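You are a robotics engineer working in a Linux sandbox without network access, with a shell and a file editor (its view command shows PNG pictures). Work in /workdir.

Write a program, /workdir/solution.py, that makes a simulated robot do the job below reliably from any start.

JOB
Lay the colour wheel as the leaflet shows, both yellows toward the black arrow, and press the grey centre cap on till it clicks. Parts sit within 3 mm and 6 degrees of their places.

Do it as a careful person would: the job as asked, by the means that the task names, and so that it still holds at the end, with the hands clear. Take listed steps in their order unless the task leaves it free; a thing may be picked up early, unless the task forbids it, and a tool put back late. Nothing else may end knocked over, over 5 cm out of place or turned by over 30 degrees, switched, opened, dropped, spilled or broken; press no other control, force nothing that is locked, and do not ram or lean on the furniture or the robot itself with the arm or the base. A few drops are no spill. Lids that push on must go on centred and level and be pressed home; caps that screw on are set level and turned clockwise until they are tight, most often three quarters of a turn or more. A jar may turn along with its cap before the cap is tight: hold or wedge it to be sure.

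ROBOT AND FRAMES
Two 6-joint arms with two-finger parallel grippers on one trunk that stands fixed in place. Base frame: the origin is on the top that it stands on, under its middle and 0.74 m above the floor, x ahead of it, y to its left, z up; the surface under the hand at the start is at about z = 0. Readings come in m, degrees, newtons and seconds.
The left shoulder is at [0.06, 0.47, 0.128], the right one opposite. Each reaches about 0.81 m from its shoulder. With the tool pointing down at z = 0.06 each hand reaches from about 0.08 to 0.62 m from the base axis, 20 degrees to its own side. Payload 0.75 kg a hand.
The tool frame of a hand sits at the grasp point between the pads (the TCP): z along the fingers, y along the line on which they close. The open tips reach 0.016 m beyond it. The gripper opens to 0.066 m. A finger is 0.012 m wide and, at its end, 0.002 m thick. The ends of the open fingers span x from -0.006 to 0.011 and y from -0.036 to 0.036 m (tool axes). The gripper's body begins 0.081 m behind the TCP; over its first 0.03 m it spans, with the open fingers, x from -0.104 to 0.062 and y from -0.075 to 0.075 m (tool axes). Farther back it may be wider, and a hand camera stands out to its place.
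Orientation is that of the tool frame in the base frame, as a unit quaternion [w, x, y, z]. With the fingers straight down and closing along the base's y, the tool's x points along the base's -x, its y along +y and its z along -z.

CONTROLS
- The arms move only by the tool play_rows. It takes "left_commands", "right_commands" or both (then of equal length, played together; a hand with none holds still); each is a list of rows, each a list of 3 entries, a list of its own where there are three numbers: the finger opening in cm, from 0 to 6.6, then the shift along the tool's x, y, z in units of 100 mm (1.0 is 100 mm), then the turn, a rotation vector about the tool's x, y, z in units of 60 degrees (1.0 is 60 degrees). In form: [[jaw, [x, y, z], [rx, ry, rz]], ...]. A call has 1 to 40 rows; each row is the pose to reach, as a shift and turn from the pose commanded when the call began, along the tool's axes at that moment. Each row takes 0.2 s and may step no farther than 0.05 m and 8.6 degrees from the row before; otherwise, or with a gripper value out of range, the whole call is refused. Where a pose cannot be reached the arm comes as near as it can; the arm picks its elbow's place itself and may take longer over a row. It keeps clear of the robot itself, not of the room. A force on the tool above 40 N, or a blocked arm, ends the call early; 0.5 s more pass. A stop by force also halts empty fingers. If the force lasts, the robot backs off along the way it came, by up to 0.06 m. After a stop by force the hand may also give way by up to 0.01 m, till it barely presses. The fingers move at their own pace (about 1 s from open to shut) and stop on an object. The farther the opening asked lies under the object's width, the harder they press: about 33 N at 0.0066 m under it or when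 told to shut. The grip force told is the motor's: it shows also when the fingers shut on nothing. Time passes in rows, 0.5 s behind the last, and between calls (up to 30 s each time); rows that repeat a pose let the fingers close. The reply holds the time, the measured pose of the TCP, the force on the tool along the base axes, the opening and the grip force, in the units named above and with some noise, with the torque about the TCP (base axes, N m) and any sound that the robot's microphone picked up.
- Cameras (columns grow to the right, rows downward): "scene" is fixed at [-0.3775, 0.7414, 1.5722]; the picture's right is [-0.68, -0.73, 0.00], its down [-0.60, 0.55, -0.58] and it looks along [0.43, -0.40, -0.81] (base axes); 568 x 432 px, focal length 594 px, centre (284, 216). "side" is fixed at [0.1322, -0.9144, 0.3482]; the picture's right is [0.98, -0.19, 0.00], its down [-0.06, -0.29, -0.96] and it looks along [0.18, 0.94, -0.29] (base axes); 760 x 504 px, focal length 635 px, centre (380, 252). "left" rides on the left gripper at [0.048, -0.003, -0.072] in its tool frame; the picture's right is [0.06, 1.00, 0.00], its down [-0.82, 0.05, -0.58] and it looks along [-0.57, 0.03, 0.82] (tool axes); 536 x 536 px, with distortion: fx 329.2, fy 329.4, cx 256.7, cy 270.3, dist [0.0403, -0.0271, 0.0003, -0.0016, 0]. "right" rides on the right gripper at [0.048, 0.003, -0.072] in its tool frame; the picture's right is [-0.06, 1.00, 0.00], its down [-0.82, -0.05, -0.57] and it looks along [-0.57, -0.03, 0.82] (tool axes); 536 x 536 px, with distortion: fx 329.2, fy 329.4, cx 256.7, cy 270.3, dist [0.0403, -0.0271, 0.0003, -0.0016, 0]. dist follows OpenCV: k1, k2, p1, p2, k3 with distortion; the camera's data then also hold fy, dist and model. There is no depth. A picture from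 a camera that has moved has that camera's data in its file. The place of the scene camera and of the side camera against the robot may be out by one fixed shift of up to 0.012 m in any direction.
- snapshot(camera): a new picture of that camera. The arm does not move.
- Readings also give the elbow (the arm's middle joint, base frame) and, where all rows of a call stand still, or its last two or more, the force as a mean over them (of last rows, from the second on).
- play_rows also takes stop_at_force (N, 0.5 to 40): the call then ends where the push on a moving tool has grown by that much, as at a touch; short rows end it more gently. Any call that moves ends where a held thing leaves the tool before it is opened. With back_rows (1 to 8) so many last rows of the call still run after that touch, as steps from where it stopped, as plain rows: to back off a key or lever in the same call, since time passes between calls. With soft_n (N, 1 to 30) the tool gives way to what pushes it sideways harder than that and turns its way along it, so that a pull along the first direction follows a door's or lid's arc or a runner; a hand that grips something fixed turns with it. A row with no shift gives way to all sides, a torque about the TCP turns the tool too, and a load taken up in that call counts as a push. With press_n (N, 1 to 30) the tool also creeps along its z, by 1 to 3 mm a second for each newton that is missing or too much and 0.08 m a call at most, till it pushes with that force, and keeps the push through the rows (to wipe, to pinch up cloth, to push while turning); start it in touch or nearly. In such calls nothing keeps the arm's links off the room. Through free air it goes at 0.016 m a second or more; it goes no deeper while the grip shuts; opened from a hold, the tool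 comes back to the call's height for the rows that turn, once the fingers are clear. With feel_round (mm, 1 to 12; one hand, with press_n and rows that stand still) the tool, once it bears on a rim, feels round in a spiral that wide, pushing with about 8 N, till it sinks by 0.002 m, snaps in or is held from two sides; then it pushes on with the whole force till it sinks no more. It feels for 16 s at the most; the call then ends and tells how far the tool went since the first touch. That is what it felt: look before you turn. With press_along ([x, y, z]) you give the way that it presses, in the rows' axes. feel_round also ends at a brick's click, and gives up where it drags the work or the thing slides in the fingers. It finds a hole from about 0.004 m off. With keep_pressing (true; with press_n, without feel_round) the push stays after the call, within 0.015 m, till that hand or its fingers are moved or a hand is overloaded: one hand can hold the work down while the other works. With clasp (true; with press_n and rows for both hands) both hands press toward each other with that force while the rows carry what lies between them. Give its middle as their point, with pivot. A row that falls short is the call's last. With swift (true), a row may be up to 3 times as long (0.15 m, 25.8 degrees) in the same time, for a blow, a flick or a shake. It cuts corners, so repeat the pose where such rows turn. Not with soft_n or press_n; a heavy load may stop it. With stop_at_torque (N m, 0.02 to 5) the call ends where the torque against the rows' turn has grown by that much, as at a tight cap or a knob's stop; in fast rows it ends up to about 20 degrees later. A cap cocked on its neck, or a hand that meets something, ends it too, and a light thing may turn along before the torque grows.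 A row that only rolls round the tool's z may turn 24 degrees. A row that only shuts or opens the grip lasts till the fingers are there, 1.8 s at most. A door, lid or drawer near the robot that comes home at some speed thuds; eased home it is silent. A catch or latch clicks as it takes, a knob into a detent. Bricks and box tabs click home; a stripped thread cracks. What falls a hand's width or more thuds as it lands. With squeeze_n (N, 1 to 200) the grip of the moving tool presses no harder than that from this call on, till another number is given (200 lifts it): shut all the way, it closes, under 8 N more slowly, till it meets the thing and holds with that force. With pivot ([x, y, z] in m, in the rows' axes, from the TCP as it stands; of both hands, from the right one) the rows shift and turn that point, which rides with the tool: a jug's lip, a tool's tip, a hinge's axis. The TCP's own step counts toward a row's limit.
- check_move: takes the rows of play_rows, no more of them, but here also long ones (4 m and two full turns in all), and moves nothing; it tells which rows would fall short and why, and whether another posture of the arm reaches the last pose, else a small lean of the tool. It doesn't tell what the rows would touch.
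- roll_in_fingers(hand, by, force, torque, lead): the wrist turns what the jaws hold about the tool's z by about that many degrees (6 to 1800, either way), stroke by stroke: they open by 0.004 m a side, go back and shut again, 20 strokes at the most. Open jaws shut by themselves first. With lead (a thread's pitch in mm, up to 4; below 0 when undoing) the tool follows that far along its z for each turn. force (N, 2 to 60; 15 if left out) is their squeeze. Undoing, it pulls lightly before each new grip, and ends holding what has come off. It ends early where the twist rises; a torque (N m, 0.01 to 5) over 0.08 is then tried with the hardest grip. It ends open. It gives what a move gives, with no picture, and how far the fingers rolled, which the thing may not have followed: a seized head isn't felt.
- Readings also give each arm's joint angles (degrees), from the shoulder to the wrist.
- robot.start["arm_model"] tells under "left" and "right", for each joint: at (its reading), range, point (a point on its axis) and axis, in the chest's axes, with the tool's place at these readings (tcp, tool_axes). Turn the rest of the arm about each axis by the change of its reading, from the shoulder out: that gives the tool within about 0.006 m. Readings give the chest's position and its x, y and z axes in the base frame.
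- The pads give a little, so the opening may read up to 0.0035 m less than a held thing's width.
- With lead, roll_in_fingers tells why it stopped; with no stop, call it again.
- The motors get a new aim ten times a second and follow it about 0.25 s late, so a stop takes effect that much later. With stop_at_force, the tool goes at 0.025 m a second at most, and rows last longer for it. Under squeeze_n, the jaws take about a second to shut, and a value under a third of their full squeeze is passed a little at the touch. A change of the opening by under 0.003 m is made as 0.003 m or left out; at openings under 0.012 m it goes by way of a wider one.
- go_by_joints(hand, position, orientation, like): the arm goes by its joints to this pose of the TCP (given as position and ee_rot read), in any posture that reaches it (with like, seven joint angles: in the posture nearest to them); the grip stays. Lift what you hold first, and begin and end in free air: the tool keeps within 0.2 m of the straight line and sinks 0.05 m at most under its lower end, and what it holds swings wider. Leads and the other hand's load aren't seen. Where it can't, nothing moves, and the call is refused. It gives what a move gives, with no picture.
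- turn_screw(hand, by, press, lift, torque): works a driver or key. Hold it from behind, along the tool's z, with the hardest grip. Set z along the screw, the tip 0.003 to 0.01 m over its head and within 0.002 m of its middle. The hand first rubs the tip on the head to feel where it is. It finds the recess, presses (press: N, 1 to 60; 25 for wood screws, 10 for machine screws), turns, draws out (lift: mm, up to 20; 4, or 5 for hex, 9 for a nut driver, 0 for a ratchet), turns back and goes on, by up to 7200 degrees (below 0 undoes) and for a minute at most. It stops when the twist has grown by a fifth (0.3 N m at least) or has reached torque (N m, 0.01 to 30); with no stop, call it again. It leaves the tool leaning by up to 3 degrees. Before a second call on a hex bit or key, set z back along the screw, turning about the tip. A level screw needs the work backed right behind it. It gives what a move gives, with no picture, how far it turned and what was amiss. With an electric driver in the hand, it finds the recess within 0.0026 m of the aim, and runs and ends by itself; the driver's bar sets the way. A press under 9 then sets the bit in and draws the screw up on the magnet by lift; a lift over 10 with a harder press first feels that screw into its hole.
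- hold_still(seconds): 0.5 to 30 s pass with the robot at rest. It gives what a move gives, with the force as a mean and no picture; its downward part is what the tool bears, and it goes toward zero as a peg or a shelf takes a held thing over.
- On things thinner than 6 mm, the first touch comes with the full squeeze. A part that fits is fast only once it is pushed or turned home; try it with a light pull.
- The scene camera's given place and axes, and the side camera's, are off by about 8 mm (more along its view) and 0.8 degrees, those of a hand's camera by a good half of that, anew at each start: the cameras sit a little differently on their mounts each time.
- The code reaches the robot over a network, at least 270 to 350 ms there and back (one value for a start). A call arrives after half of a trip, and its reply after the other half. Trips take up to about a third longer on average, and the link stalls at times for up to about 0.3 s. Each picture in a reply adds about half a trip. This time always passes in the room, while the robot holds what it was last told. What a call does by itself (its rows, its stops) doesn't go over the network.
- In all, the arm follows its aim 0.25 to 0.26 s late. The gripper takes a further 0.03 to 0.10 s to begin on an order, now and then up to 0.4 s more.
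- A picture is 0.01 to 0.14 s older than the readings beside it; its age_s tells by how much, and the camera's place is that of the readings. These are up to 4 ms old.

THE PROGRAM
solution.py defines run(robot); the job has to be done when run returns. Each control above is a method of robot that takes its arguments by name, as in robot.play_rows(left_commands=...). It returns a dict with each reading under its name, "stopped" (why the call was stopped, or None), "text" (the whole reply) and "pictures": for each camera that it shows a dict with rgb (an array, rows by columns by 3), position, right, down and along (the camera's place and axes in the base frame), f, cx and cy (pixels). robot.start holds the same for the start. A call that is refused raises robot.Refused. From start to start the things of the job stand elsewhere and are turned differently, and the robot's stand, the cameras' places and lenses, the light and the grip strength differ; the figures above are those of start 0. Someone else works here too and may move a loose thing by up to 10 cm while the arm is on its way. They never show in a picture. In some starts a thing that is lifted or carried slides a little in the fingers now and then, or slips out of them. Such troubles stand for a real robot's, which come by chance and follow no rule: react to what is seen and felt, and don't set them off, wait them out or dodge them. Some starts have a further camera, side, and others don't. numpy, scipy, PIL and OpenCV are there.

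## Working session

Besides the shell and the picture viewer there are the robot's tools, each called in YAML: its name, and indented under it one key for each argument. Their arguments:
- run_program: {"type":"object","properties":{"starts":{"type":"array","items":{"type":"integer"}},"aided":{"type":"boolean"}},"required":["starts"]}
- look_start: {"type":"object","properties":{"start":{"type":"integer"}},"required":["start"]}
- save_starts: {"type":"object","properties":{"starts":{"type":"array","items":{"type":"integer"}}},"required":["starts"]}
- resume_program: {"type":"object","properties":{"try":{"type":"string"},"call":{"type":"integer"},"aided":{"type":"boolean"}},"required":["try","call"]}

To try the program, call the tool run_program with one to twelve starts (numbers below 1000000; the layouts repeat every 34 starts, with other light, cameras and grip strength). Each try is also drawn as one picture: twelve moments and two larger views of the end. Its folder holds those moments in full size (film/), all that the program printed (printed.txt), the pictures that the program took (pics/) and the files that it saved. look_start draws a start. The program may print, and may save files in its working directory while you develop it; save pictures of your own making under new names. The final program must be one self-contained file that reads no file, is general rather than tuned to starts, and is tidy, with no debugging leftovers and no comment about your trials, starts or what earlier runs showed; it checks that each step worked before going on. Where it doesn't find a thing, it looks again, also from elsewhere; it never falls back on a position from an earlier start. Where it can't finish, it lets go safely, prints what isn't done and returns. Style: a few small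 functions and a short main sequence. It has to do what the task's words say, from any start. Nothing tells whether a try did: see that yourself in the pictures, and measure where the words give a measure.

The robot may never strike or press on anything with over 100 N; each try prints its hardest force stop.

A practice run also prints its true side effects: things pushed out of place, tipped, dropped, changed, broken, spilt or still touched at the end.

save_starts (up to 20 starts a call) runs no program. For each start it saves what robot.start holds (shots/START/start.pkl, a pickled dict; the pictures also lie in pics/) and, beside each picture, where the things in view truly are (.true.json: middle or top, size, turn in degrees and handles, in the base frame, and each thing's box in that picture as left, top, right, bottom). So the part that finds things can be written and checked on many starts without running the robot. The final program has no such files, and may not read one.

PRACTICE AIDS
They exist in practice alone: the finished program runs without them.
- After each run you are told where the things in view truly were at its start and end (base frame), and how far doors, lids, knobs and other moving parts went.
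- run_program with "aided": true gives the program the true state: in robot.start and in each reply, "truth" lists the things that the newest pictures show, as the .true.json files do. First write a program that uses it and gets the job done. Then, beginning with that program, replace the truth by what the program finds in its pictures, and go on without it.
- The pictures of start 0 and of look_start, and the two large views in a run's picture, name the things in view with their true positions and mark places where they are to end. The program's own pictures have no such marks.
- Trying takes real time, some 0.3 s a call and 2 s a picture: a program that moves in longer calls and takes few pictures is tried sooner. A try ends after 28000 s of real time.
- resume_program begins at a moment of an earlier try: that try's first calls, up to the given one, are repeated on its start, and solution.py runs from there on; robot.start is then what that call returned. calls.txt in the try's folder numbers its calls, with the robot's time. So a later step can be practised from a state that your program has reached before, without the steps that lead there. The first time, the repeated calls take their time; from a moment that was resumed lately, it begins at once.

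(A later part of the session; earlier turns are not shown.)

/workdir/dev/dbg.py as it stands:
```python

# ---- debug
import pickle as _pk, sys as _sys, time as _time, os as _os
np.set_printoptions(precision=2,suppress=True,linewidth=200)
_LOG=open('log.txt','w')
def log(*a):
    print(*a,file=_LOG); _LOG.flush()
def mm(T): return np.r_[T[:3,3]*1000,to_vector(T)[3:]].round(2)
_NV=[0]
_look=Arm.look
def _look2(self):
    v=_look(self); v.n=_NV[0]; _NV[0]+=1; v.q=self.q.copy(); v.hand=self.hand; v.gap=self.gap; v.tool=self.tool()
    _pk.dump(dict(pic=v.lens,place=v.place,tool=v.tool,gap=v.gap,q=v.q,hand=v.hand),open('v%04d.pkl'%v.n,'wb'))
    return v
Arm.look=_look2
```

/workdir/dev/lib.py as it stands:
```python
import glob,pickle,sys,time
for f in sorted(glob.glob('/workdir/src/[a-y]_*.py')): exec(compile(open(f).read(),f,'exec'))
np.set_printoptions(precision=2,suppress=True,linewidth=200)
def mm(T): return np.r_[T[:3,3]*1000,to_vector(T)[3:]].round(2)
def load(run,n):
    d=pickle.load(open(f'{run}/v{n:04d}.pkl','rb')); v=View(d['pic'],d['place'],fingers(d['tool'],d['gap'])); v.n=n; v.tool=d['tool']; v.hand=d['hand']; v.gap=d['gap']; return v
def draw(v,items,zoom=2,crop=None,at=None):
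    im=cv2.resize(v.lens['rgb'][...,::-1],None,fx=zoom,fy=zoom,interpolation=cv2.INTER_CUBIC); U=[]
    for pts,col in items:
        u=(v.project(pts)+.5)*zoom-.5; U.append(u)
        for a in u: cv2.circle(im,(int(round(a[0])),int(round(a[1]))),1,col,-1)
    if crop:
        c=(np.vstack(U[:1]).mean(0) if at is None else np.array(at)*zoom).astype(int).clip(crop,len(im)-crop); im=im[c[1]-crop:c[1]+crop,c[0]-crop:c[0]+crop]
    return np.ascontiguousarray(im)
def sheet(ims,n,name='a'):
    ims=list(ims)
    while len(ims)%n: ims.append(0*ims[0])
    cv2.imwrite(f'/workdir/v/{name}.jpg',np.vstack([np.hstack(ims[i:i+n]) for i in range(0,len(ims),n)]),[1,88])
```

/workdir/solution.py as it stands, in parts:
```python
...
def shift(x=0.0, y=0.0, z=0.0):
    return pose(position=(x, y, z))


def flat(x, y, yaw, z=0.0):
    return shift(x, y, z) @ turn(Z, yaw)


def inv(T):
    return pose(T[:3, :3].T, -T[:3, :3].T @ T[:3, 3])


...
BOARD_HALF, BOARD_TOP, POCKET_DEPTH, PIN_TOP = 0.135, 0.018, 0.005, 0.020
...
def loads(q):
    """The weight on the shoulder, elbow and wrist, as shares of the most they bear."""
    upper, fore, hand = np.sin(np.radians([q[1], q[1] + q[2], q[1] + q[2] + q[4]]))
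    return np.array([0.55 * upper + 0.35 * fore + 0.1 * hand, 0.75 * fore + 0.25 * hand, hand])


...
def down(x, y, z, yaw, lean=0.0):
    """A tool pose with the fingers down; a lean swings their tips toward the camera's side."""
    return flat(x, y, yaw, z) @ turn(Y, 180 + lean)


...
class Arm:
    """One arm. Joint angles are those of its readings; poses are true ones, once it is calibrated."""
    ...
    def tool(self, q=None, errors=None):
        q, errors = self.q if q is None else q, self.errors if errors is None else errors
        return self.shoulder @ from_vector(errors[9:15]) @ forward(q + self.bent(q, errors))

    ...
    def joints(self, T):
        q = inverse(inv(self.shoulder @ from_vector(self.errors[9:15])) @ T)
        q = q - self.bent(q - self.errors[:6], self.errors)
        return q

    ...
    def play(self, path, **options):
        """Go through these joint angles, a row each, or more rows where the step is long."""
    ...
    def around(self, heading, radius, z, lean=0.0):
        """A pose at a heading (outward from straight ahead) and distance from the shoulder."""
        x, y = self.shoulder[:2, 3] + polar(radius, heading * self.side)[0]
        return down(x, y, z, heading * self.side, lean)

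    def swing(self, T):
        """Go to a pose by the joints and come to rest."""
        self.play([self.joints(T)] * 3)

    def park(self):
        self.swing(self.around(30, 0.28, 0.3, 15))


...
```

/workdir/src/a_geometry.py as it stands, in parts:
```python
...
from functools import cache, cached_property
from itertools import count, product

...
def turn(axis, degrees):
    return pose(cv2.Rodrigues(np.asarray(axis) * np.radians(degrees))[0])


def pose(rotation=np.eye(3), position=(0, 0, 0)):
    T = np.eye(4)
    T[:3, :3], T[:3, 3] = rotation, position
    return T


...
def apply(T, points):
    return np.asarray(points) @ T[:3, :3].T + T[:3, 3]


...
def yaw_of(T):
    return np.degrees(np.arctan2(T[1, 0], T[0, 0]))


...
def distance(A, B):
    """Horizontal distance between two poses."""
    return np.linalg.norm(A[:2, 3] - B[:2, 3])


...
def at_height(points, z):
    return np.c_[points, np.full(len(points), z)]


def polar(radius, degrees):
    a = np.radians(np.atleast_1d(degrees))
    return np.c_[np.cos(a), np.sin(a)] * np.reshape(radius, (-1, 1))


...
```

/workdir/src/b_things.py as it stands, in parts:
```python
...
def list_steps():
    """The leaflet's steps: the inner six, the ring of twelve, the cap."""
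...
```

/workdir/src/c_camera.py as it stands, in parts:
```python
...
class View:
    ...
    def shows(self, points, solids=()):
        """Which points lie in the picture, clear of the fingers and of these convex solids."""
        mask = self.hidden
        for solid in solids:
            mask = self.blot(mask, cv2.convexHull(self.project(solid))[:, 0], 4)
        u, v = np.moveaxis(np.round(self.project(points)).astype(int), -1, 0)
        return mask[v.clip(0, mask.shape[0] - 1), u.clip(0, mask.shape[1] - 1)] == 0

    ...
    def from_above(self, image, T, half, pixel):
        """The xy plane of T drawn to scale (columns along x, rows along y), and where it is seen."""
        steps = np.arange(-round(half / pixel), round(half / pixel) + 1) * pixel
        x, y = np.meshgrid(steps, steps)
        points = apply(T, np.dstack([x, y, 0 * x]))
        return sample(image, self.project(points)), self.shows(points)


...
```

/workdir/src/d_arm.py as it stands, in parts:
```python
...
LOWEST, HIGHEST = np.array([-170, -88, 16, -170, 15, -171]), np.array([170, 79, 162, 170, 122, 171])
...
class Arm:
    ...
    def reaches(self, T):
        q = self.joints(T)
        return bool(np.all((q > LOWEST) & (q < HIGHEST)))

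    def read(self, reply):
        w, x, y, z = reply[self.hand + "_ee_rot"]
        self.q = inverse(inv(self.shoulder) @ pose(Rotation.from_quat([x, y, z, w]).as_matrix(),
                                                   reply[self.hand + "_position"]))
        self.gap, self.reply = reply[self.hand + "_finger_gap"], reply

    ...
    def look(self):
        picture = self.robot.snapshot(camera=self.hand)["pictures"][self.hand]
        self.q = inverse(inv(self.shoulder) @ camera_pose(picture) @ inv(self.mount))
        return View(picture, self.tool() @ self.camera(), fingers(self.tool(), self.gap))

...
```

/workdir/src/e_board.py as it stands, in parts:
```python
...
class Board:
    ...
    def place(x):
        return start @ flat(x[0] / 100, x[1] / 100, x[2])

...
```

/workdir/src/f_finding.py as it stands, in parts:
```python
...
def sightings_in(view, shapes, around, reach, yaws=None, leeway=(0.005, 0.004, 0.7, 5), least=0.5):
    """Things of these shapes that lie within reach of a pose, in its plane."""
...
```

View /workdir/v/a.jpg

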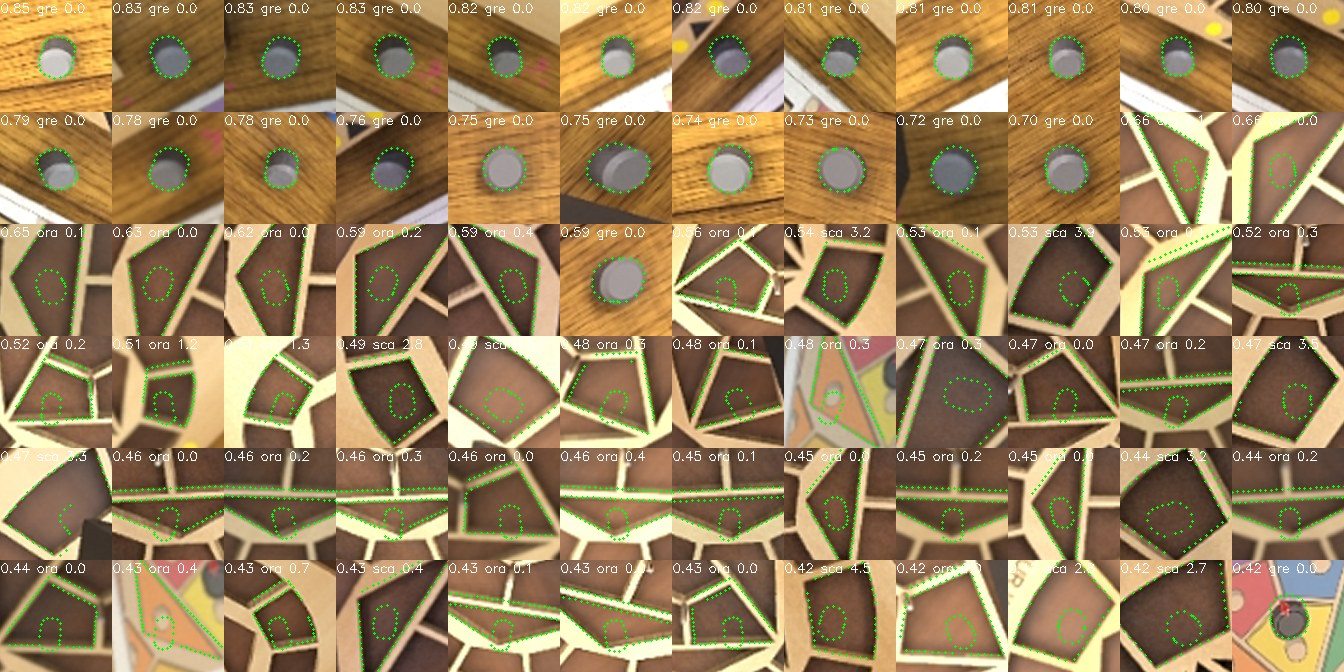

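View /workdir/start0/pics/000_scene.png

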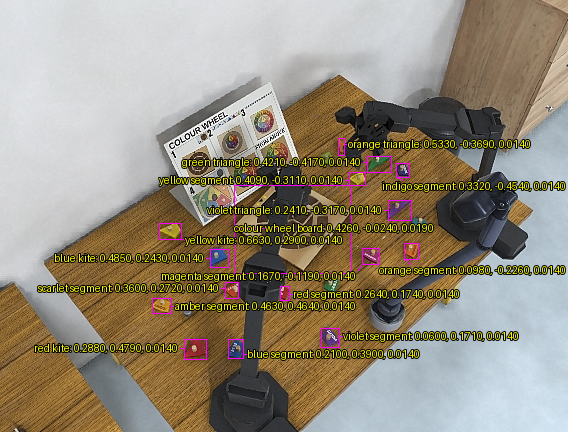

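```bash
cd /workdir && cat > dev/t_nudge.py <<'EOF'
def run(robot):
    rng=np.random.default_rng(0)
    arms=[Arm(robot,h) for h in('left','right')]
    arms[1].park(); a=arms[0]
    out=[]
    for h,r,l,yw in [(-50,.35,0,0),(-55,.5,0,90),(-40,.55,0,-60),(-50,.63,20,160),(-45,.62,-16,0),(0,.2,0,40)]:
        T=a.around(h,r,.12); T=down(*T[:3,3],h+yw,l)
        a.swing(shift(z=.04)@T)
        q=a.joints(T)
        f=np.array([.2,.3+.7*loads(q)[0],.35,.15,.3,.15])
        lag=np.array([f,f])*.85
        log('posture',q)
        for k in range(3):
            G=T@flat(*rng.normal(0,.001,2),rng.normal(0,.5)) if k else T
            q=a.joints(G)
            for it in range(6):
                e=q-a.q; way=np.sign(e)*(abs(e)>[.015,.04,.025,.03,.03,.05])
                side=(way>0).astype(int); L=lag[side,range(6)]
                mid=(lag[1]-lag[0])/2
                rest=np.where(way==0,a.q,q)+mid
                push=np.where(way==0,rest,q+way*L)
                a.play([push]*3+[rest])
                e2=q-a.q
                lag[side,range(6)]+=way*e2*.8
                log(k,it,'e',e2*1,'way',way.astype(int),'cart',mm(a.tool()@inv(G))[3:],(a.tool()[:3,3]-G[:3,3])*1000)
            log('lag',lag[0],lag[1])
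EOF
cat src/[a-y]_*.py dev/dbg.py dev/t_nudge.py > solution.py
```

```text
(no output)
```

run_program:
  starts: [10,3]
  aided: true

```text
start 10: the program ran to its end; ended at 211 s after 118 calls; force stops 0; side effects: none; picture: runs/013_start10/film.png
truly, at the start (base frame, m): colour wheel board middle [0.39, 0.0, 0.019], turned -90.0 degrees; yellow kite middle [0.419, 0.267, 0.014], turned -109.0 degrees; red kite middle [0.29, 0.317, 0.014], turned -98.0 degrees; blue kite middle [0.094, 0.305, 0.014], turned 76.0 degrees; orange triangle middle [0.387, -0.19, 0.014], turned 12.0 degrees; violet triangle middle [0.346, -0.467, 0.014], turned 1.0 degrees; green triangle middle [0.506, -0.299, 0.014], turned -67.0 degrees; yellow segment middle [0.194, -0.138, 0.014], turned 30.0 degrees; amber segment middle [0.55, 0.305, 0.014], turned -157.0 degrees; orange segment middle [0.371, -0.374, 0.014], turned 23.0 degrees; scarlet segment middle [0.15, 0.08, 0.014], turned 39.0 degrees; red segment middle [0.442, 0.389, 0.014], turned -100.0 degrees; magenta segment middle [0.281, -0.293, 0.014], turned 85.0 degrees; violet segment middle [0.182, 0.26, 0.014], turned -38.0 degrees; indigo segment middle [0.506, -0.444, 0.014], turned 106.0 degrees; blue segment middle [0.557, 0.218, 0.014], turned -98.0 degrees
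truly, at the end (base frame, m): colour wheel board middle [0.39, 0.0, 0.019], turned -90.0 degrees; yellow kite middle [0.419, 0.267, 0.014], turned -109.0 degrees; red kite middle [0.29, 0.317, 0.014], turned -98.0 degrees; blue kite middle [0.094, 0.305, 0.014], turned 76.0 degrees; orange triangle middle [0.387, -0.19, 0.014], turned 12.0 degrees; violet triangle middle [0.346, -0.467, 0.014], turned 1.0 degrees; green triangle middle [0.506, -0.299, 0.014], turned -67.0 degrees; yellow segment middle [0.194, -0.138, 0.014], turned 30.0 degrees; amber segment middle [0.55, 0.305, 0.014], turned -157.0 degrees; orange segment middle [0.371, -0.374, 0.014], turned 23.0 degrees; scarlet segment middle [0.15, 0.08, 0.014], turned 39.0 degrees; red segment middle [0.442, 0.389, 0.014], turned -100.0 degrees; magenta segment middle [0.281, -0.293, 0.014], turned 85.0 degrees; violet segment middle [0.182, 0.26, 0.014], turned -38.0 degrees; indigo segment middle [0.506, -0.444, 0.014], turned 106.0 degrees; blue segment middle [0.557, 0.218, 0.014], turned -98.0 degrees

start 3: the program ran to its end; ended at 220 s after 118 calls; force stops 0; side effects: none; picture: runs/013_start3/film.png
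truly, at the start (base frame, m): colour wheel board middle [0.414, 0.093, 0.019], turned -88.0 degrees; yellow kite middle [0.322, 0.406, 0.014], turned -102.0 degrees; red kite middle [0.421, 0.38, 0.014], turned 2.0 degrees; blue kite middle [0.178, 0.319, 0.014], turned 8.0 degrees; orange triangle middle [0.398, -0.422, 0.014], turned 170.0 degrees; violet triangle middle [0.592, -0.29, 0.014], turned 118.0 degrees; green triangle middle [0.416, -0.306, 0.014], turned -62.0 degrees; yellow segment middle [0.123, 0.097, 0.014], turned 168.0 degrees; amber segment middle [0.515, 0.433, 0.014], turned -62.0 degrees; orange segment middle [0.065, -0.146, 0.014], turned -155.0 degrees; scarlet segment middle [0.213, 0.543, 0.014], turned -162.0 degrees; red segment middle [0.19, 0.218, 0.014], turned 125.0 degrees; magenta segment middle [0.31, -0.194, 0.014], turned 90.0 degrees; violet segment middle [0.47, 0.29, 0.014], turned 158.0 degrees; indigo segment middle [0.194, -0.275, 0.014], turned -157.0 degrees; blue segment middle [0.312, 0.516, 0.014], turned -113.0 degrees
truly, at the end (base frame, m): colour wheel board middle [0.414, 0.093, 0.019], turned -88.0 degrees; yellow kite middle [0.322, 0.406, 0.014], turned -102.0 degrees; red kite middle [0.421, 0.38, 0.014], turned 2.0 degrees; blue kite middle [0.178, 0.319, 0.014], turned 8.0 degrees; orange triangle middle [0.398, -0.422, 0.014], turned 170.0 degrees; violet triangle middle [0.592, -0.29, 0.014], turned 118.0 degrees; green triangle middle [0.416, -0.306, 0.014], turned -62.0 degrees; amber segment middle [0.515, 0.433, 0.014], turned -62.0 degrees; orange segment middle [0.065, -0.146, 0.014], turned -155.0 degrees; scarlet segment middle [0.213, 0.543, 0.014], turned -162.0 degrees; red segment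 middle [0.19, 0.218, 0.014], turned 125.0 degrees; magenta segment middle [0.31, -0.194, 0.014], turned 90.0 degrees; violet segment middle [0.47, 0.29, 0.014], turned 158.0 degrees; indigo segment middle [0.194, -0.275, 0.014], turned -157.0 degrees; blue segment middle [0.312, 0.516, 0.014], turned -113.0 degrees; teal segment middle [0.22, -0.023, 0.014], turned -173.0 degrees
```

```bash
cd /workdir && sed -n 1,22p runs/013_start10/log.txt | cut -c1-150; python3 - <<'EOF'
import re,numpy as np
np.set_printoptions(precision=2,suppress=True,linewidth=200)
for r in ('013_start10','013_start3'):
    R=[]
    for l in open(f'/workdir/runs/{r}/log.txt'):
        if 'cart' in l:
            v=np.array(re.findall(r'-?\d+\.?\d*',l.split('cart')[1]),float); R.append(v)
    R=np.array(R).reshape(6,3,6,6)
    print(np.hypot(R[...,3],R[...,4]).reshape(6,18)); print(R[...,5].reshape(6,18))
EOF
```

```text
posture [-50.    13.12  97.62   0.    69.26  -0.  ]
0 0 e [ 0.05 -0.07  0.15 -0.16 -0.02  0.05] way [ 1  1  1 -1 -1  1] cart [ 0.06 -0.15 -0.05] [ 0.62 -0.38  0.3 ]
0 1 e [ 0.   -0.04  0.11 -0.16 -0.02  0.01] way [ 1 -1  1 -1  0  1] cart [ 0.06 -0.15 -0.05] [ 0.72 -0.08  0.3 ]
0 2 e [-0.05  0.05 -0.2   0.33  0.04 -0.22] way [ 0  0  1 -1  0  0] cart [-0.11  0.3  -0.05] [-1.18  0.22 -0.7 ]
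0 3 e [-0.16  0.05 -0.21  0.05  0.05 -0.23] way [-1  1 -1  1  1 -1] cart [ 0.05  0.1  -0.05] [ 0.02  1.22 -0.7 ]
0 4 e [ 0.02  0.08 -0.22  0.05  0.04 -0.06] way [-1  1 -1  1  1 -1] cart [ 0.05  0.1  -0.05] [-0.88  0.62 -0.6 ]
0 5 e [-0.28  0.01 -0.01  0.05 -0.1   0.01] way [ 1  1 -1  1  1 -1] cart [0.05 0.1  0.31] [ 0.92  1.32 -0.  ]
lag [0.28 0.56 0.65 0.13 0.27 0.35] [-0.01  0.58  0.34  0.25  0.25  0.18]
1 0 e [ 0.22 -0.    0.02 -0.38  0.19  0.11] way [-1  0  0  1 -1  1] cart [ 0.06 -0.41 -0.25] [ 0.41 -0.7   0.1 ]
1 1 e [ 0.    0.01  0.02  0.17  0.16 -0.15] way [ 1  0  0 -1  1  1] cart [-0.26 -0.01 -0.09] [ 0.01 -0.9   0.2 ]
1 2 e [0.   0.05 0.   0.17 0.15 0.11] way [ 0  0  0  1  1 -1] cart [-0.26 -0.01  0.16] [-0.09 -0.8   0.3 ]
1 3 e [-0.03  0.01  0.04 -0.07 -0.47  0.16] way [0 1 0 1 1 1] cart [0.35 0.21 0.16] [-0.59  1.3   0.3 ]
1 4 e [-0.01  0.03 -0.03 -0.11 -0.04 -0.06] way [-1  0  1 -1 -1  1] cart [ 0.1  -0.05 -0.09] [ 0.11  0.5  -0.  ]
1 5 e [-0.05  0.04  0.23 -0.04  0.09  0.13] way [ 0  0 -1 -1 -1 -1] cart [-0.25 -0.26  0.16] [ 1.31 -0.9   1.4 ]
lag [0.11 0.56 0.46 0.11 0.08 0.16] [-0.01  0.59  0.31  0.03  0.12  0.22]
2 0 e [ 0.09 -0.28 -0.11 -0.17  0.18  0.28] way [-1  1  1 -1  1 -1] cart [0.26 0.01 0.13] [ 0.   -0.02 -2.2 ]
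2 1 e [ 0.11 -0.16 -0.01 -0.17 -0.04  0.29] way [ 1 -1 -1 -1  1  1] cart [0.26 0.01 0.13] [-0.2   0.08 -1.  ]
2 2 e [-0.05  0.1  -0.06  0.28  0.21 -0.54] way [ 1 -1  0 -1 -1  1] cart [-0.36  0.04 -0.39] [-0.2  -0.72  0.3 ]
2 3 e [-0.04  0.07 -0.03  0.06  0.11  0.06] way [-1  1 -1  1  1 -1] cart [-0.15 -0.06  0.13] [ 0.2  -0.12  0.3 ]
2 4 e [-0.04  0.08 -0.02  0.06  0.09  0.06] way [-1  1 -1  1  1  1] cart [-0.15 -0.06  0.13] [ 0.2  -0.12  0.4 ]
2 5 e [-0.06  0.12 -0.06  0.11 -0.    0.02] way [-1  1  0  1  1  1] cart [-0.1   0.05  0.13] [-0.2   0.28  0.4 ]
lag [ 0.16  0.6   0.51  0.16 -0.09 -0.11] [0.03 0.59 0.23 0.22 0.4  0.09]
[[0.73 0.72 1.2  1.22 1.08 1.61 0.81 0.9  0.81 1.43 0.51 1.59 0.02 0.22 0.75 0.23 0.23 0.34]
 [0.8  0.3  0.48 0.54 0.56 0.32 1.21 2.22 0.5  0.17 0.45 0.55 0.74 0.97 0.87 0.34 0.06 0.63]
 [0.92 1.17 1.6  0.67 0.81 0.43 1.37 0.42 0.59 1.92 1.22 0.43 1.21 0.35 0.21 0.24 1.42 0.78]
 [2.17 0.81 0.13 0.83 1.12 1.26 0.72 1.05 0.09 0.51 1.89 0.45 1.   0.96 0.21 0.88 1.15 0.71]
 [1.63 0.89 0.98 0.11 0.79 0.11 1.99 1.18 0.4  0.56 0.47 0.76 0.94 1.4  0.49 1.7  0.9  0.75]
 [0.64 0.32 0.57 0.86 1.17 0.72 0.01 0.37 1.19 0.42 0.31 0.55 0.54 0.35 0.13 0.27 0.35 0.15]]
[[ 0.3   0.3  -0.7  -0.7  -0.6  -0.    0.1   0.2   0.3   0.3  -0.    1.4  -2.2  -1.    0.3   0.3   0.4   0.4 ]
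 [ 0.2  -0.   -1.8  -0.7  -0.7  -1.2  -1.5  -1.    0.3   0.3   0.5   0.   -0.3  -0.1  -0.2   1.    1.1   1.  ]
 [-4.9   1.4   1.3  -1.5  -0.1   1.5   0.8  -0.7  -0.6   0.9   0.2   0.3  -2.5  -0.2  -0.    0.1  -1.9   1.3 ]
 [-8.4  -1.    4.5   2.7   2.8   1.5   3.46 -4.24  5.06 -1.14 -6.24 -4.44 -0.07  3.53  2.53  4.93  1.43 -1.87]
 [-5.2   0.7  -0.4   1.    1.   -0.1  -2.75  3.45 -1.55 -0.85  2.35 -0.85  1.65  0.15 -1.55  1.35  0.45 -0.25]
 [ 1.9   0.1   0.1   0.   -0.6   1.2  -0.5  -0.6  -0.3   0.2   0.1  -0.6   0.1   0.1   0.2   0.2   0.1   0.  ]]
[[0.58 0.93 0.75 0.57 0.42 0.18 0.45 0.72 0.53 0.21 0.45 0.75 0.13 0.72 0.92 0.56 0.83 0.55]
 [1.31 1.34 0.56 0.87 0.98 0.47 0.76 0.49 0.45 0.41 1.15 1.12 1.56 0.85 0.76 0.82 0.78 0.55]
 [0.64 0.39 0.55 0.77 0.86 0.87 0.24 0.98 0.93 0.87 0.57 0.67 1.49 0.99 0.61 0.94 1.17 0.54]
 [1.29 0.95 0.71 1.21 0.63 0.53 0.51 0.96 0.65 0.54 0.53 0.61 0.91 0.29 0.78 0.51 0.66 0.4 ]
 [0.21 1.01 0.84 0.53 0.5  0.52 0.84 0.17 0.29 0.79 0.68 0.47 0.53 0.39 1.1  0.91 0.84 0.7 ]
 [0.54 0.82 0.32 0.22 0.1  0.36 0.64 0.23 0.01 0.49 0.62 0.58 0.95 0.69 0.54 0.27 0.49 0.42]]
[[ 1.   -1.    0.2   0.1  -0.4  -1.4  -0.9   0.    0.3   0.4   0.2   0.4  -0.4  -0.2  -0.2  -0.2  -0.2  -0.1 ]
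 [ 0.8  -0.8  -0.1  -0.   -1.    0.7  -0.9  -0.6  -1.2   1.4   0.5  -1.   -0.5   0.    0.8   0.9   0.4   0.4 ]
 [-4.   -0.3  -0.1   1.2  -1.3   0.2   0.4  -0.    0.3   0.2   1.   -2.3  -1.    2.3  -0.    0.6   1.8  -2.1 ]
 [-4.2   0.3   1.9   0.2  -0.3  -1.9   2.36  1.56 -8.34  7.86  3.06 -3.94  2.93 -0.57  0.63 -2.77  7.13  1.43]
 [-6.4  -3.4   1.1   1.5   0.3  -1.1  -5.35 10.55  3.25 -2.95  1.65  1.85  5.65 -4.45 -9.55 -7.75  8.35  3.95]
 [-0.7   0.2  -0.3  -0.2  -0.1  -0.1  -0.3  -1.3  -0.5   0.7  -0.1   0.1   0.4   0.4  -0.2   0.6   0.1   0.1 ]]
```

```bash
cd /workdir && cat > dev/an17.py <<'EOF'
exec(open('/workdir/dev/lib.py').read())
LEAFLET_HALF=.21
def find_leaflet(views, board):
    middle, pixel = shift(board.pose[0, 3] + 0.25), 0.004
    white = seen = 0
    for view in views:
        image, shown = view.from_above(view.pale / (view.rgb.max(2) + 1), middle, 0.5, pixel)
        white, seen = white + (image > 0.7) * shown, seen + shown
    white = ((white - seen / 2) / (seen + 1)).astype(np.float32)
    def match(yaw):
        strip = np.zeros((141, 141), np.float32)
        for x0, x1, half, value in ((-0.016, 0.012, .23, -1), (0, 0.012, .21, 1.5)):
            corners = apply(turn(Z, yaw), [[x0, -half, 0], [x1, -half, 0], [x1, half, 0], [x0, half, 0]])
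            cv2.fillPoly(strip, [np.round(corners[:, :2] / pixel + 70).astype(np.int32)], value)
        scores = cv2.matchTemplate(white, strip, cv2.TM_CCORR)
        _, score, _, at = cv2.minMaxLoc(scores)
        return score, yaw, at
    score,yaw,at=max(map(match, range(-40, 41, 2)))
    return middle @ flat(*(np.array(at) - 55) * pixel, yaw),white,score
ims=[];ims2=[]
for run in sorted(glob.glob('/workdir/runs/012_*')):
    try: S=pickle.load(open(run+'/survey.pkl','rb'))
    except: continue
    V=[load(run,n) for n in S['out']['left']+S['out']['right']]
    b=Board([]); b.pose=S['board']
    T,w,sc=find_leaflet(V,b); print(run,mm(T),sc,mm(b.pose))
    im=cv2.cvtColor(((w+.5)*255).astype(np.uint8),cv2.COLOR_GRAY2BGR)
    for y in(-.21,.21):
        p=(apply(inv(shift(b.pose[0,3]+.25))@T,[0,y,0])[:2]/.004+125).astype(int); cv2.circle(im,tuple(p.tolist()),3,(0,0,255),-1)
    ims.append(cv2.resize(im,(268,268)))
    for v in (V[0],V[9]):
        L=T@turn(Y,32); pts=np.vstack([apply(L,[[0,y,z] for y in np.linspace(-.21,.21,20) for z in(0,.297)]),apply(L,[[0,y,z] for z in np.linspace(0,.297,20) for y in(-.21,.21)])])
        ims2.append(cv2.resize(draw(v,[(pts,(0,0,255))],1),(268,268),interpolation=cv2.INTER_AREA))
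sheet(ims+ims2[::2]+ims2[1::2],7)
EOF
python3 dev/an17.py
```

```text
/workdir/runs/012_start12 [599.35 136.     0.     0.     0.     0.  ] 423.0700378417969 [405.35 111.    18.     0.     0.   -88.82]
/workdir/runs/012_start19 [623.41  16.     0.     0.     0.     4.  ] 449.7946472167969 [ 421.41  -16.27   18.     -0.     -0.   -104.82]
/workdir/runs/012_start20 [504.06  36.     0.     0.     0.    -2.  ] 426.3486022949219 [338.06 -17.18  18.    -0.    -0.   -91.72]
/workdir/runs/012_start24 [605.83 -84.     0.     0.     0.     0.  ] 432.084228515625 [395.83 -58.25  18.     0.     0.   -86.81]
/workdir/runs/012_start31 [621.85 -56.     0.     0.     0.    -2.  ] 421.634033203125 [399.85 -99.51  18.     0.     0.   -89.85]
/workdir/runs/012_start32 [614.3  52.    0.    0.    0.    0. ] 485.2189636230469 [392.3   40.2   18.     0.     0.   -89.92]
/workdir/runs/012_start7 [605.44 -72.     0.     0.     0.     0.  ] 478.327392578125 [439.44 -87.67  18.    -0.    -0.   -91.03]
```

View /workdir/v/a.jpg

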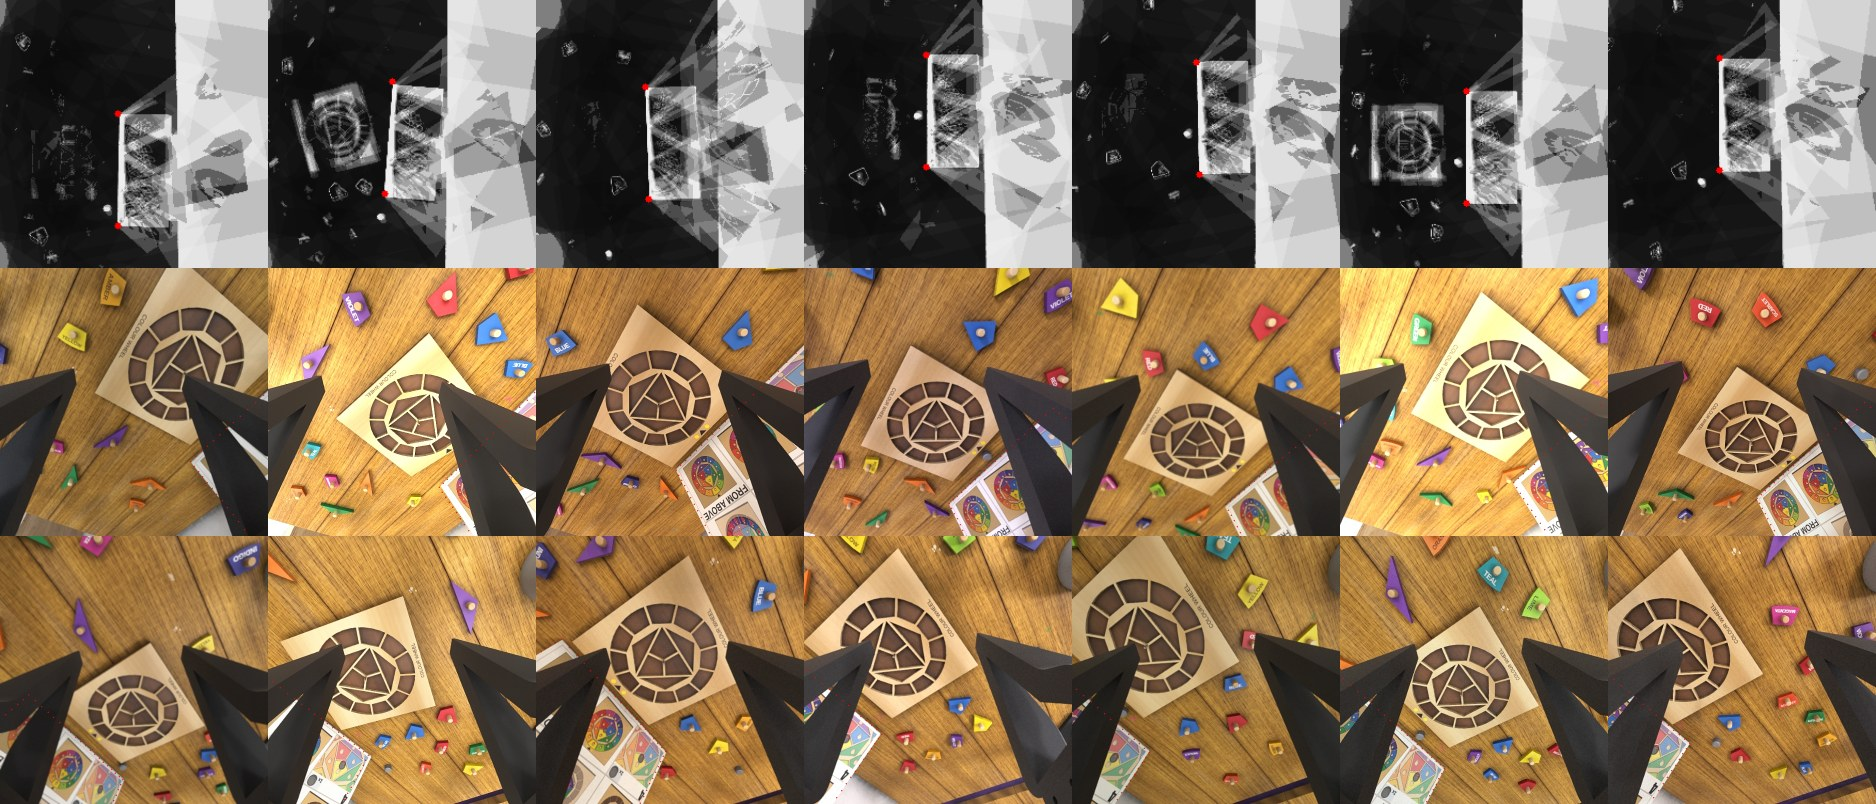

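```bash
cd /workdir && cat > src/g_table.py <<'EOF'
# ---------------------------------------------------------------- the table as a whole

LEAFLET_HALF, LEAFLET_HEIGHT, LEAFLET_LEAN = 0.21, 0.3, 28
SURVEY = ([(heading, 0.44, 0.27, 8) for heading in (-62, -43, -24, -5, 14)]
          + [(heading, 0.33, 0.28, 12) for heading in (18, -8, -34, -60, -86)]
          + [(heading, 0.23, 0.27, 18) for heading in (-95, -60, -25, 10)])


def column(x, y, radius, height):
    return np.vstack([at_height(polar(radius, range(0, 360, 15)) + [x, y], z) for z in np.arange(0, height, 0.02)])


class Table:
    """All that is known of the scene."""

    def __init__(self, robot):
        self.steps = list_steps()
        self.parts = sum(self.steps, [])
        self.board = Board(self.parts[:-1])
        self.arms = [Arm(robot, hand) for hand in ("left", "right")]
        self.leaflet, self.working = None, list(self.arms)
        bases = [column(*arm.shoulder[:2, 3], *size) for arm in self.arms for size in ((0.1, 0.03), (0.065, 0.2))]
        self.obstacles = np.vstack([column(0, 0, 0.055, 0.13), *bases])

    def use(self, arm):
        """Have the other arm wait out of the way."""
        for other in self.working:
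            if other is not arm:
                other.park()
        self.working = [arm]

    def find_leaflet(self, views):
        """The leaflet leans back behind the board; its foot is a white line on the table."""
        middle, pixel, white, seen = shift(*self.board.pose[:2, 3] + [0.21, 0]), 0.004, 0, 0
        for view in views:
            image, shown = view.from_above(view.pale / (view.rgb.max(2) + 1), middle, 0.36, pixel)
            white, seen = white + ((image > 0.7) - 0.5) * shown, seen + shown

        def match(yaw):
            strip = np.zeros((121, 121), np.float32)
            for front, beyond, value in ((-0.016, 0.02, -1), (0, 0, 1.5)):
                corners = np.c_[[front, 0.012, 0.012, front], np.array([-1, -1, 1, 1]) * (LEAFLET_HALF + beyond)]
                corners = apply(turn(Z, yaw), at_height(corners, 0))[:, :2] / pixel + 60
                cv2.fillPoly(strip, [np.round(corners).astype(np.int32)], value)
            _, score, _, at = cv2.minMaxLoc(cv2.matchTemplate(np.float32(white / (seen + 1)), strip, cv2.TM_CCORR))
            return score, *(np.array(at) - 30) * pixel, yaw

        self.leaflet = middle @ flat(*max(map(match, range(-30, 31, 2)))[1:])
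        sheet = list(product([0], np.linspace(-1, 1, 29) * LEAFLET_HALF, np.linspace(0, LEAFLET_HEIGHT, 21)))
        self.obstacles = np.vstack([self.obstacles, apply(self.leaflet @ turn(Y, LEAFLET_LEAN), sheet)])

    def behind_leaflet(self, view, T):
        corners = list(product([0], [-LEAFLET_HALF, LEAFLET_HALF], [0.004, LEAFLET_HEIGHT]))
        sheet = apply(self.leaflet @ turn(Y, LEAFLET_LEAN + 5), corners)
        return apply(inv(self.leaflet), T[:3, 3])[0] > 0 and not view.shows(T[None, :3, 3], [sheet])[0]

    def over_board(self, T):
        return abs(apply(inv(self.board.pose), T[:3, 3])[:2]).max() < BOARD_HALF

    def loose(self):
        return [part for part in self.parts if not part.seated]

    def sightings(self, view):
        """The loose things on the table top that a view shows."""
        ahead = view.place[:3, 3] - view.place[:3, 2] * view.place[2, 3] / view.place[2, 2]
        shapes = list(dict.fromkeys(part.shape for part in self.loose()))
        return [s for s in sightings_in(view, shapes, shift(*ahead[:2]), 0.25)
                if not self.over_board(s.pose) and not self.behind_leaflet(view, s.pose)]

    def identify(self, views):
        """Merge what the views show and give each loose part the thing that suits it best."""
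        groups, parts = [], self.loose()
        for s in sorted((s for view in views for s in self.sightings(view)), key=lambda s: -s.weight):
            group = next((g for g in groups if distance(g[0].pose, s.pose) < 0.022), None)
            if group is None:
                groups.append([s])
            elif group[0].shape is s.shape:
                group.append(s)

        def merit(part, group):
            if group[0].shape is not part.shape:
                return 0
            weights = [s.weight for s in group]
            doubt = np.average([s.doubts[part.colour] for s in group], weights=weights)
            expected = part.pose is not None and distance(part.pose, group[0].pose) < 0.015
            return max(0, 8 * max(weights) + min(2, sum(weights)) + 2 * expected - 1 - doubt)

        merits = np.array([[merit(part, group) for group in groups] for part in parts])
        for i, j in zip(*linear_sum_assignment(merits, maximize=True)):
            if merits[i, j] > 0:
                parts[i].pose = groups[j][0].pose

    def look_around(self, arm, aside=0):
        """Views of all that lies within the arm's reach."""
        self.use(arm)
        views = []
        for heading, radius, z, lean in SURVEY:
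            arm.swing(arm.around(heading, radius, z, lean) @ turn(Z, aside))
            views.append(arm.look())
        return views


EOF
cat > src/h_planning.py <<'EOF'
# ---------------------------------------------------------------- planning

GRASP_YAWS, GRASP_LEANS = range(0, 360, 15), (0, 8, -8, 16, -16, 24, -24)
PAD = shift(0.003, 0, 0.010)
HOVER = 0.045
# Boxes that hold the fingers, their roots and the gripper's body (tool frame).
HAND_LOW = np.array([[-15, -45, -30], [-30, -75, -81], [-104, -75, -200]]) / 1000
HAND_HIGH = np.array([[15, 45, 16], [30, 75, -30], [75, 75, -75]]) / 1000

Move = namedtuple("Move", "arm grasp goal final")


def clearance(tool, obstacles):
    points = apply(inv(tool), obstacles)[:, None]
    return np.linalg.norm(np.maximum(HAND_LOW - points, points - HAND_HIGH).clip(0), axis=2).min()


def grasp_of(shape, yaw, lean):
    """The tool's pose in the frame of the thing that it holds."""
    return down(0, 0, shape.grip, yaw, lean) @ inv(PAD)


def strain(arm, tool, obstacles):
    """How awkward it is to work at a pose and to hover over it: near the joints' ends or an obstacle."""
    q = np.array([arm.joints(tool), arm.joints(shift(z=HOVER) @ tool)])
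    spare = np.minimum(q - LOWEST, HIGHEST - q).min(0)
    if not spare.min() > 2:
        return np.inf
    room = clearance(tool, obstacles)
    return (max(0, 25 - spare[2]) / 7) ** 2 + max(0, 10 - spare.min()) + max(0, 0.025 - room) ** 2 * 4e4


def grasp_costs(table, shape, T):
    """The cost of each grasp (arm, yaw, lean) of a shape at pose T."""
    costs = np.full((2, len(GRASP_YAWS), len(GRASP_LEANS)), np.inf)
    near = table.obstacles[np.linalg.norm(table.obstacles[:, :2] - T[:2, 3], axis=1).argsort()[:300]]
    for a, i, j in np.ndindex(costs.shape):
        arm, lean = table.arms[a], GRASP_LEANS[j]
        if distance(arm.shoulder, T) < 0.7:
            costs[a, i, j] = (strain(arm, T @ grasp_of(shape, GRASP_YAWS[i], lean), near)
                              + (lean / (16 if lean > 0 else 10)) ** 2 + distance(arm.shoulder, T))
    return costs


def every_way_round(T, costs):
    return [(T @ turn(Z, yaw), np.roll(costs, -i, 1)) for i, yaw in enumerate(GRASP_YAWS)]


def room_at(table, part, T):
    """How far the part at pose T would lie from everything else on the table."""
    outline = apply(T, part.shape.top[::3, :3])
    others = [apply(p.pose, p.shape.top[::3, :3]) for p in table.loose() if p is not part and p.pose is not None]
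    others = np.vstack([*others, table.obstacles[table.obstacles[:, 2] < 0.01]])
    off_board = (abs(apply(inv(table.board.pose), outline)[:, :2]) - BOARD_HALF).max(1).min()
    return min(off_board, np.linalg.norm(outline[:, None, :2] - others[:, :2], axis=2).min())


def resting_places(table, part):
    """Free places on the table to lay the part for a new grasp, with the costs of their grasps."""
    spots = [shift(x, y) for x in np.arange(0.08, 0.42, 0.02) for y in np.arange(-0.36, 0.37, 0.02)]
    spots = [T for T in spots if min(distance(T, arm.shoulder) for arm in table.arms) > 0.22]
    chosen, places = [], []
    for T in sorted(spots, key=lambda T: max(distance(T, arm.shoulder) for arm in table.arms)):
        if len(chosen) < 14 and all(distance(T, other) > 0.035 for other in chosen) and not table.over_board(T):
            free = [room_at(table, part, T @ turn(Z, yaw)) > 0.012 for yaw in GRASP_YAWS]
            if any(free):
                chosen.append(T)
                places += compress(every_way_round(T, grasp_costs(table, part.shape, T)), free)
    return places


def plan(table, part):
    """The best next move of a part: into its seat, or to where it can be grasped better."""
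    seat = table.board.pose @ part.seat
    here = grasp_costs(table, part.shape, part.pose)
    seats = every_way_round(seat, grasp_costs(table, part.shape, seat))[:None if part.shape is CAP else 1]
    at_seat = 2 * np.min([costs for _, costs in seats], 0)
    options = [(here + 2 * costs, T, True) for T, costs in seats]
    if (here + at_seat).min() > at_seat.min() + 7:
        options += [(here + costs + (costs + at_seat).min() + 5, T, False) for T, costs in resting_places(table, part)]
    costs, goal, final = min(options, key=lambda option: option[0].min())
    a, i, j = np.unravel_index(costs.argmin(), costs.shape)
    if np.isfinite(costs.min()):
        return Move(table.arms[a], grasp_of(part.shape, GRASP_YAWS[i], GRASP_LEANS[j]), goal, final)
    return None


EOF
sed -i 's/^from itertools import count, product/from itertools import compress, count, product/' src/a_geometry.py
cat > dev/an18.py <<'EOF'
exec(open('/workdir/dev/lib.py').read())
import json
class FR:
    def __init__(s,st): s.start=st
    def go_by_joints(s,**k): return s.start
def truth_of(n):
    T={}
    for f in glob.glob(f'/workdir/shots/{n}/pics/*.true.json'):
        d=json.load(open(f)); d=d['things'] if isinstance(d,dict) else d
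        for t in d: T[t['name']]=t
    return T
def fake(n):
    tb=Table(FR(pickle.load(open(f'/workdir/shots/{n}/start.pkl','rb')))); tr=truth_of(n)
    b=tr['colour wheel board']; tb.board.pose=flat(*b['centre'][:2],b['yaw'],.02)
    tb.leaflet=shift(b['centre'][0]+.19,b['centre'][1]+.02)
    sheet_ = list(product([0], np.linspace(-1, 1, 29) * LEAFLET_HALF, np.linspace(0, LEAFLET_HEIGHT, 21)))
    tb.obstacles=np.vstack([tb.obstacles, apply(tb.leaflet @ turn(Y, LEAFLET_LEAN), sheet_)])
    for p in tb.parts:
        if p.name in tr:
            t=tr[p.name]; mid=(p.shape.outline.max(0)+p.shape.outline.min(0))/2
            p.pose=flat(*t['centre'][:2],t['yaw'])@shift(*-mid)
    return tb
def desc(m,T):
    lean=np.degrees(np.arcsin(-m.grasp[2,0]))*-1
    return '%s%+d(e%d)'%(m.arm.hand[0],round(lean),m.arm.joints(T@m.grasp)[2])
if __name__=='__main__':
  for n in range(int(sys.argv[1]),34,2):
    tb=fake(n); out=[]; t0=time.time()
    if n==0: print([tb.arms[0].reaches(tb.arms[0].around(*s)) for s in SURVEY], tb.arms[0].joints(tb.arms[0].around(*SURVEY[-1])))
    for p in tb.parts:
        if p.pose is None: continue
        s=''
        for k in range(3):
            m=plan(tb,p)
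            if m is None: s+='NONE'; break
            s+=desc(m,m.goal)
            if m.final: break
            p.pose=m.goal; s+='>'
        if '>' in s or 'NONE' in s or '24' in s: out.append(p.name[:3]+p.name.split()[1][0].upper()+':'+s)
        p.seated=True
    print(n,tb.board.pose[:2,3],round(yaw_of(tb.board.pose)),' '.join(out),'%.0fs'%(time.time()-t0),flush=True)
EOF
export OMP_NUM_THREADS=1 OPENBLAS_NUM_THREADS=1; (python3 dev/an18.py 0 > /tmp/o0 2>&1 & python3 dev/an18.py 1 > /tmp/o1 2>&1; wait); cat /tmp/o0 /tmp/o1 | sort -n | cut -c1-260
```

```text
0 [ 0.43 -0.02] -78 yelK:l+24(e43) redK:l+0(e57)>r+0(e47) greT:r+24(e45) yelS:r+24(e36) ambS:l+0(e71)>r+16(e40) scaS:l+0(e71)>r+0(e56) redS:l+0(e71)>r+0(e67) 7s
[True, True, True, True, True, True, True, True, True, True, True, True, True, True] [ 10.    -1.34  86.35  -0.   112.99  -0.  ]
1 [0.39 0.12] -90 oraT:r+0(e82)>l+0(e52) greT:r+0(e83)>l+0(e74) yelS:r+0(e71)>l+0(e47) oraS:r+24(e45) indS:r+0(e71)>l+0(e95) 8s
2 [0.39 0.1 ] -90 oraT:r+8(e95)>l+0(e45) vioT:r+0(e87)>l+0(e77) greT:r+0(e88)>l+0(e69) yelS:r+0(e77)>l+8(e51) indS:r+0(e71)>l+0(e91) 9s
3 [0.41 0.09] -88 oraT:r+0(e82)>l+8(e47) vioT:r+8(e74)>l+0(e70) greT:r+0(e83)>l+0(e62) oraS:r+24(e46) indS:r+0(e71)>l+0(e85) 7s
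4 [0.38 0.11] -92 oraT:r+8(e74)>l+0(e49) vioT:r+0(e83)>l+0(e81) greT:r+0(e83)>l+0(e72) indS:r+0(e71)>l+0(e94) 7s
5 [0.39 0.07] 89 oraT:r+0(e82)>l+0(e77) vioT:r+0(e82)>l+0(e44) oraS:r+0(e71)>l+0(e86) indS:r+24(e41) 6s
6 [0.34 0.05] -90 greT:r+8(e87)>l+0(e69) magS:r+24(e112)>r+0(e58) 5s
7 [ 0.43 -0.08] -90 yelK:l+0(e94)>r+8(e50) redK:l+0(e83)>r+0(e62) bluK:l+0(e82)>r+0(e44) ambS:l+0(e77)>r+8(e49) scaS:l+0(e77)>r+0(e72) vioS:l+16(e50)>r+0(e70) 10s
8 [ 0.44 -0.09] -179 yelK:l+16(e46)>r+0(e60) redK:l+0(e59)>r+0(e52) bluK:l+0(e57)>r+8(e46) ambS:l+0(e71)>r+0(e80) scaS:l+0(e71)>r+0(e71) indS:r+24(e49) bluS:l+0(e71)>r+24(e48) 9s
9 [0.41 0.  ] -88 yelK:l+0(e82)>l+16(e46) vioT:r+16(e87)>l+0(e44) greT:r+0(e57)>l+8(e51) yelS:r+24(e39) ambS:r+24(e48) scaS:l+0(e71)>r+0(e59) redS:l+0(e71)>r+0(e66) 8s
10 [0.39 0.  ] -90 greT:r+24(e46) yelS:r+24(e46) ambS:l+0(e71)>r+16(e50) 3s
11 [0.38 0.1 ] -90 oraT:r+24(e47) vioT:r+0(e83)>l+0(e78) greT:r+0(e83)>l+0(e70) yelS:l+24(e72) indS:r+0(e71)>l+0(e90) 9s
12 [0.41 0.12] -88 oraT:r+8(e75)>l+0(e43) vioT:r+0(e70)>l+0(e76) greT:r+0(e70)>l+0(e68) oraS:r+0(e83)>l+8(e40) indS:l+24(e86) 9s
13 [0.39 0.  ] -90 greT:r+24(e46) yelS:r+24(e46) ambS:l+0(e57)>r+16(e50) scaS:l+0(e57)>r+0(e64) 4s
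14 [ 0.37 -0.01] -85 ambS:l+0(e71)>r+8(e47) scaS:l+0(e71)>r+0(e70) 4s
15 [ 0.41 -0.07] -94 yelK:l+0(e88)>r+0(e43) redK:l+16(e72)>r+0(e66) ambS:l+0(e77)>r+0(e45) scaS:l+0(e77)>r+0(e77) redS:l+0(e77)>r+0(e82) 9s
16 [ 0.39 -0.1 ] -90 redK:l+0(e70)>r+0(e77) bluK:l+0(e69)>r+0(e60) ambS:l+0(e71)>r+0(e57) scaS:l+0(e71)>r+0(e85) vioS:l+0(e71)>r+0(e81) 11s
17 [0.28 0.  ] 86 bluK:l+8(e115)>l+0(e43) oraS:r+8(e110)>r+8(e41) bluS:l+24(e45) 7s
18 [0.39 0.05] -90 greT:r+0(e83)>l+0(e57) yelS:r+0(e71)>l+16(e47) ambS:l+24(e49) indS:r+0(e71)>l+0(e80) 6s
19 [ 0.41 -0.02] -105 yelK:l+24(e46) greT:r+24(e48) ambS:l+0(e71)>r+8(e49) scaS:l+0(e71)>r+0(e69) redS:l+0(e71)>r+0(e71) 6s
20 [ 0.35 -0.01] -92 ambS:l+0(e88)>r+0(e46) scaS:l+8(e90)>r+0(e76) 5s
21 [0.39 0.13] -99 oraT:r+0(e88)>l+0(e54) vioT:r+8(e95)>l+0(e85) greT:r+8(e90)>l+0(e72) yelS:r+0(e77)>l+0(e44) oraS:r+24(e45) 8s
22 [0.34 0.05] -90 yelK:l+24(e78) greT:r+0(e70)>l+0(e70) yelS:r+0(e70)>l+8(e48) magS:l+24(e83) 9s
23 [0.39 0.1 ] -90 oraT:r+0(e70)>l+0(e45) vioT:r+0(e70)>l+0(e75) greT:r+0(e70)>l+0(e70) yelS:r+0(e59)>l+8(e51) oraS:r+24(e51) indS:r+0(e71)>l+0(e91) 11s
24 [ 0.4  -0.05] -86 yelK:l+0(e83)>r+8(e46) redK:l+16(e65)>r+0(e62) ambS:l+0(e71)>r+8(e48) scaS:l+0(e71)>r+0(e71) redS:l+8(e72)>r+0(e79) 9s
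25 [0.4  0.01] -88 greT:r+8(e74)>l+0(e44) yelS:r+24(e41) ambS:l+0(e71)>r+16(e45) scaS:l+0(e71)>r+0(e60) redS:l+0(e70)>r+0(e67) 7s
26 [ 0.38 -0.09] -96 yelK:l+0(e59)>r+0(e58) redK:l+0(e59)>r+0(e77) ambS:l+0(e57)>r+0(e61) scaS:r+24(e108) redS:l+0(e71)>r+0(e92) 9s
27 [0.39 0.05] -90 greT:r+0(e83)>l+0(e57) yelS:r+0(e70)>l+16(e47) indS:r+0(e71)>l+0(e80) 7s
28 [ 0.38 -0.1 ] -1 yelK:l+8(e49)>r+0(e58) redK:l+0(e70)>r+0(e67) scaS:l+0(e70)>r+0(e45) redS:l+8(e61)>r+0(e62) vioS:l+0(e71)>r+0(e88) 9s
29 [0.42 0.1 ] -95 oraT:r+0(e57)>l+8(e49) greT:r+0(e82)>l+0(e61) yelS:r+0(e57)>l+8(e41) oraS:r+24(e46) indS:r+0(e71)>l+0(e87) 7s
30 [ 0.39 -0.  ] -90 redK:l+8(e47)>r+0(e51) greT:r+24(e46) yelS:r+24(e44) ambS:l+0(e71)>r+16(e51) scaS:l+0(e71)>r+0(e64) redS:l+0(e71)>r+0(e70) 7s
31 [ 0.39 -0.1 ] -90 redK:l+0(e89)>r+0(e77) bluK:l+0(e89)>r+0(e60) ambS:l+0(e70)>r+0(e56) scaS:l+0(e71)>r+0(e84) vioS:l+0(e70)>r+0(e81) 10s
32 [0.4  0.04] -90 oraT:r+24(e39) greT:r+0(e83)>l+0(e53) yelS:r+8(e61)>l+16(e43) ambS:l+16(e98)>l+24(e46) scaS:l+16(e50)>r+0(e51) 9s
33 [0.39 0.05] -90 greT:r+0(e71)>l+0(e57) yelS:r+0(e57)>l+16(e47) oraS:r+8(e74)>r+8(e44) indS:r+0(e71)>l+0(e80) 7s
```

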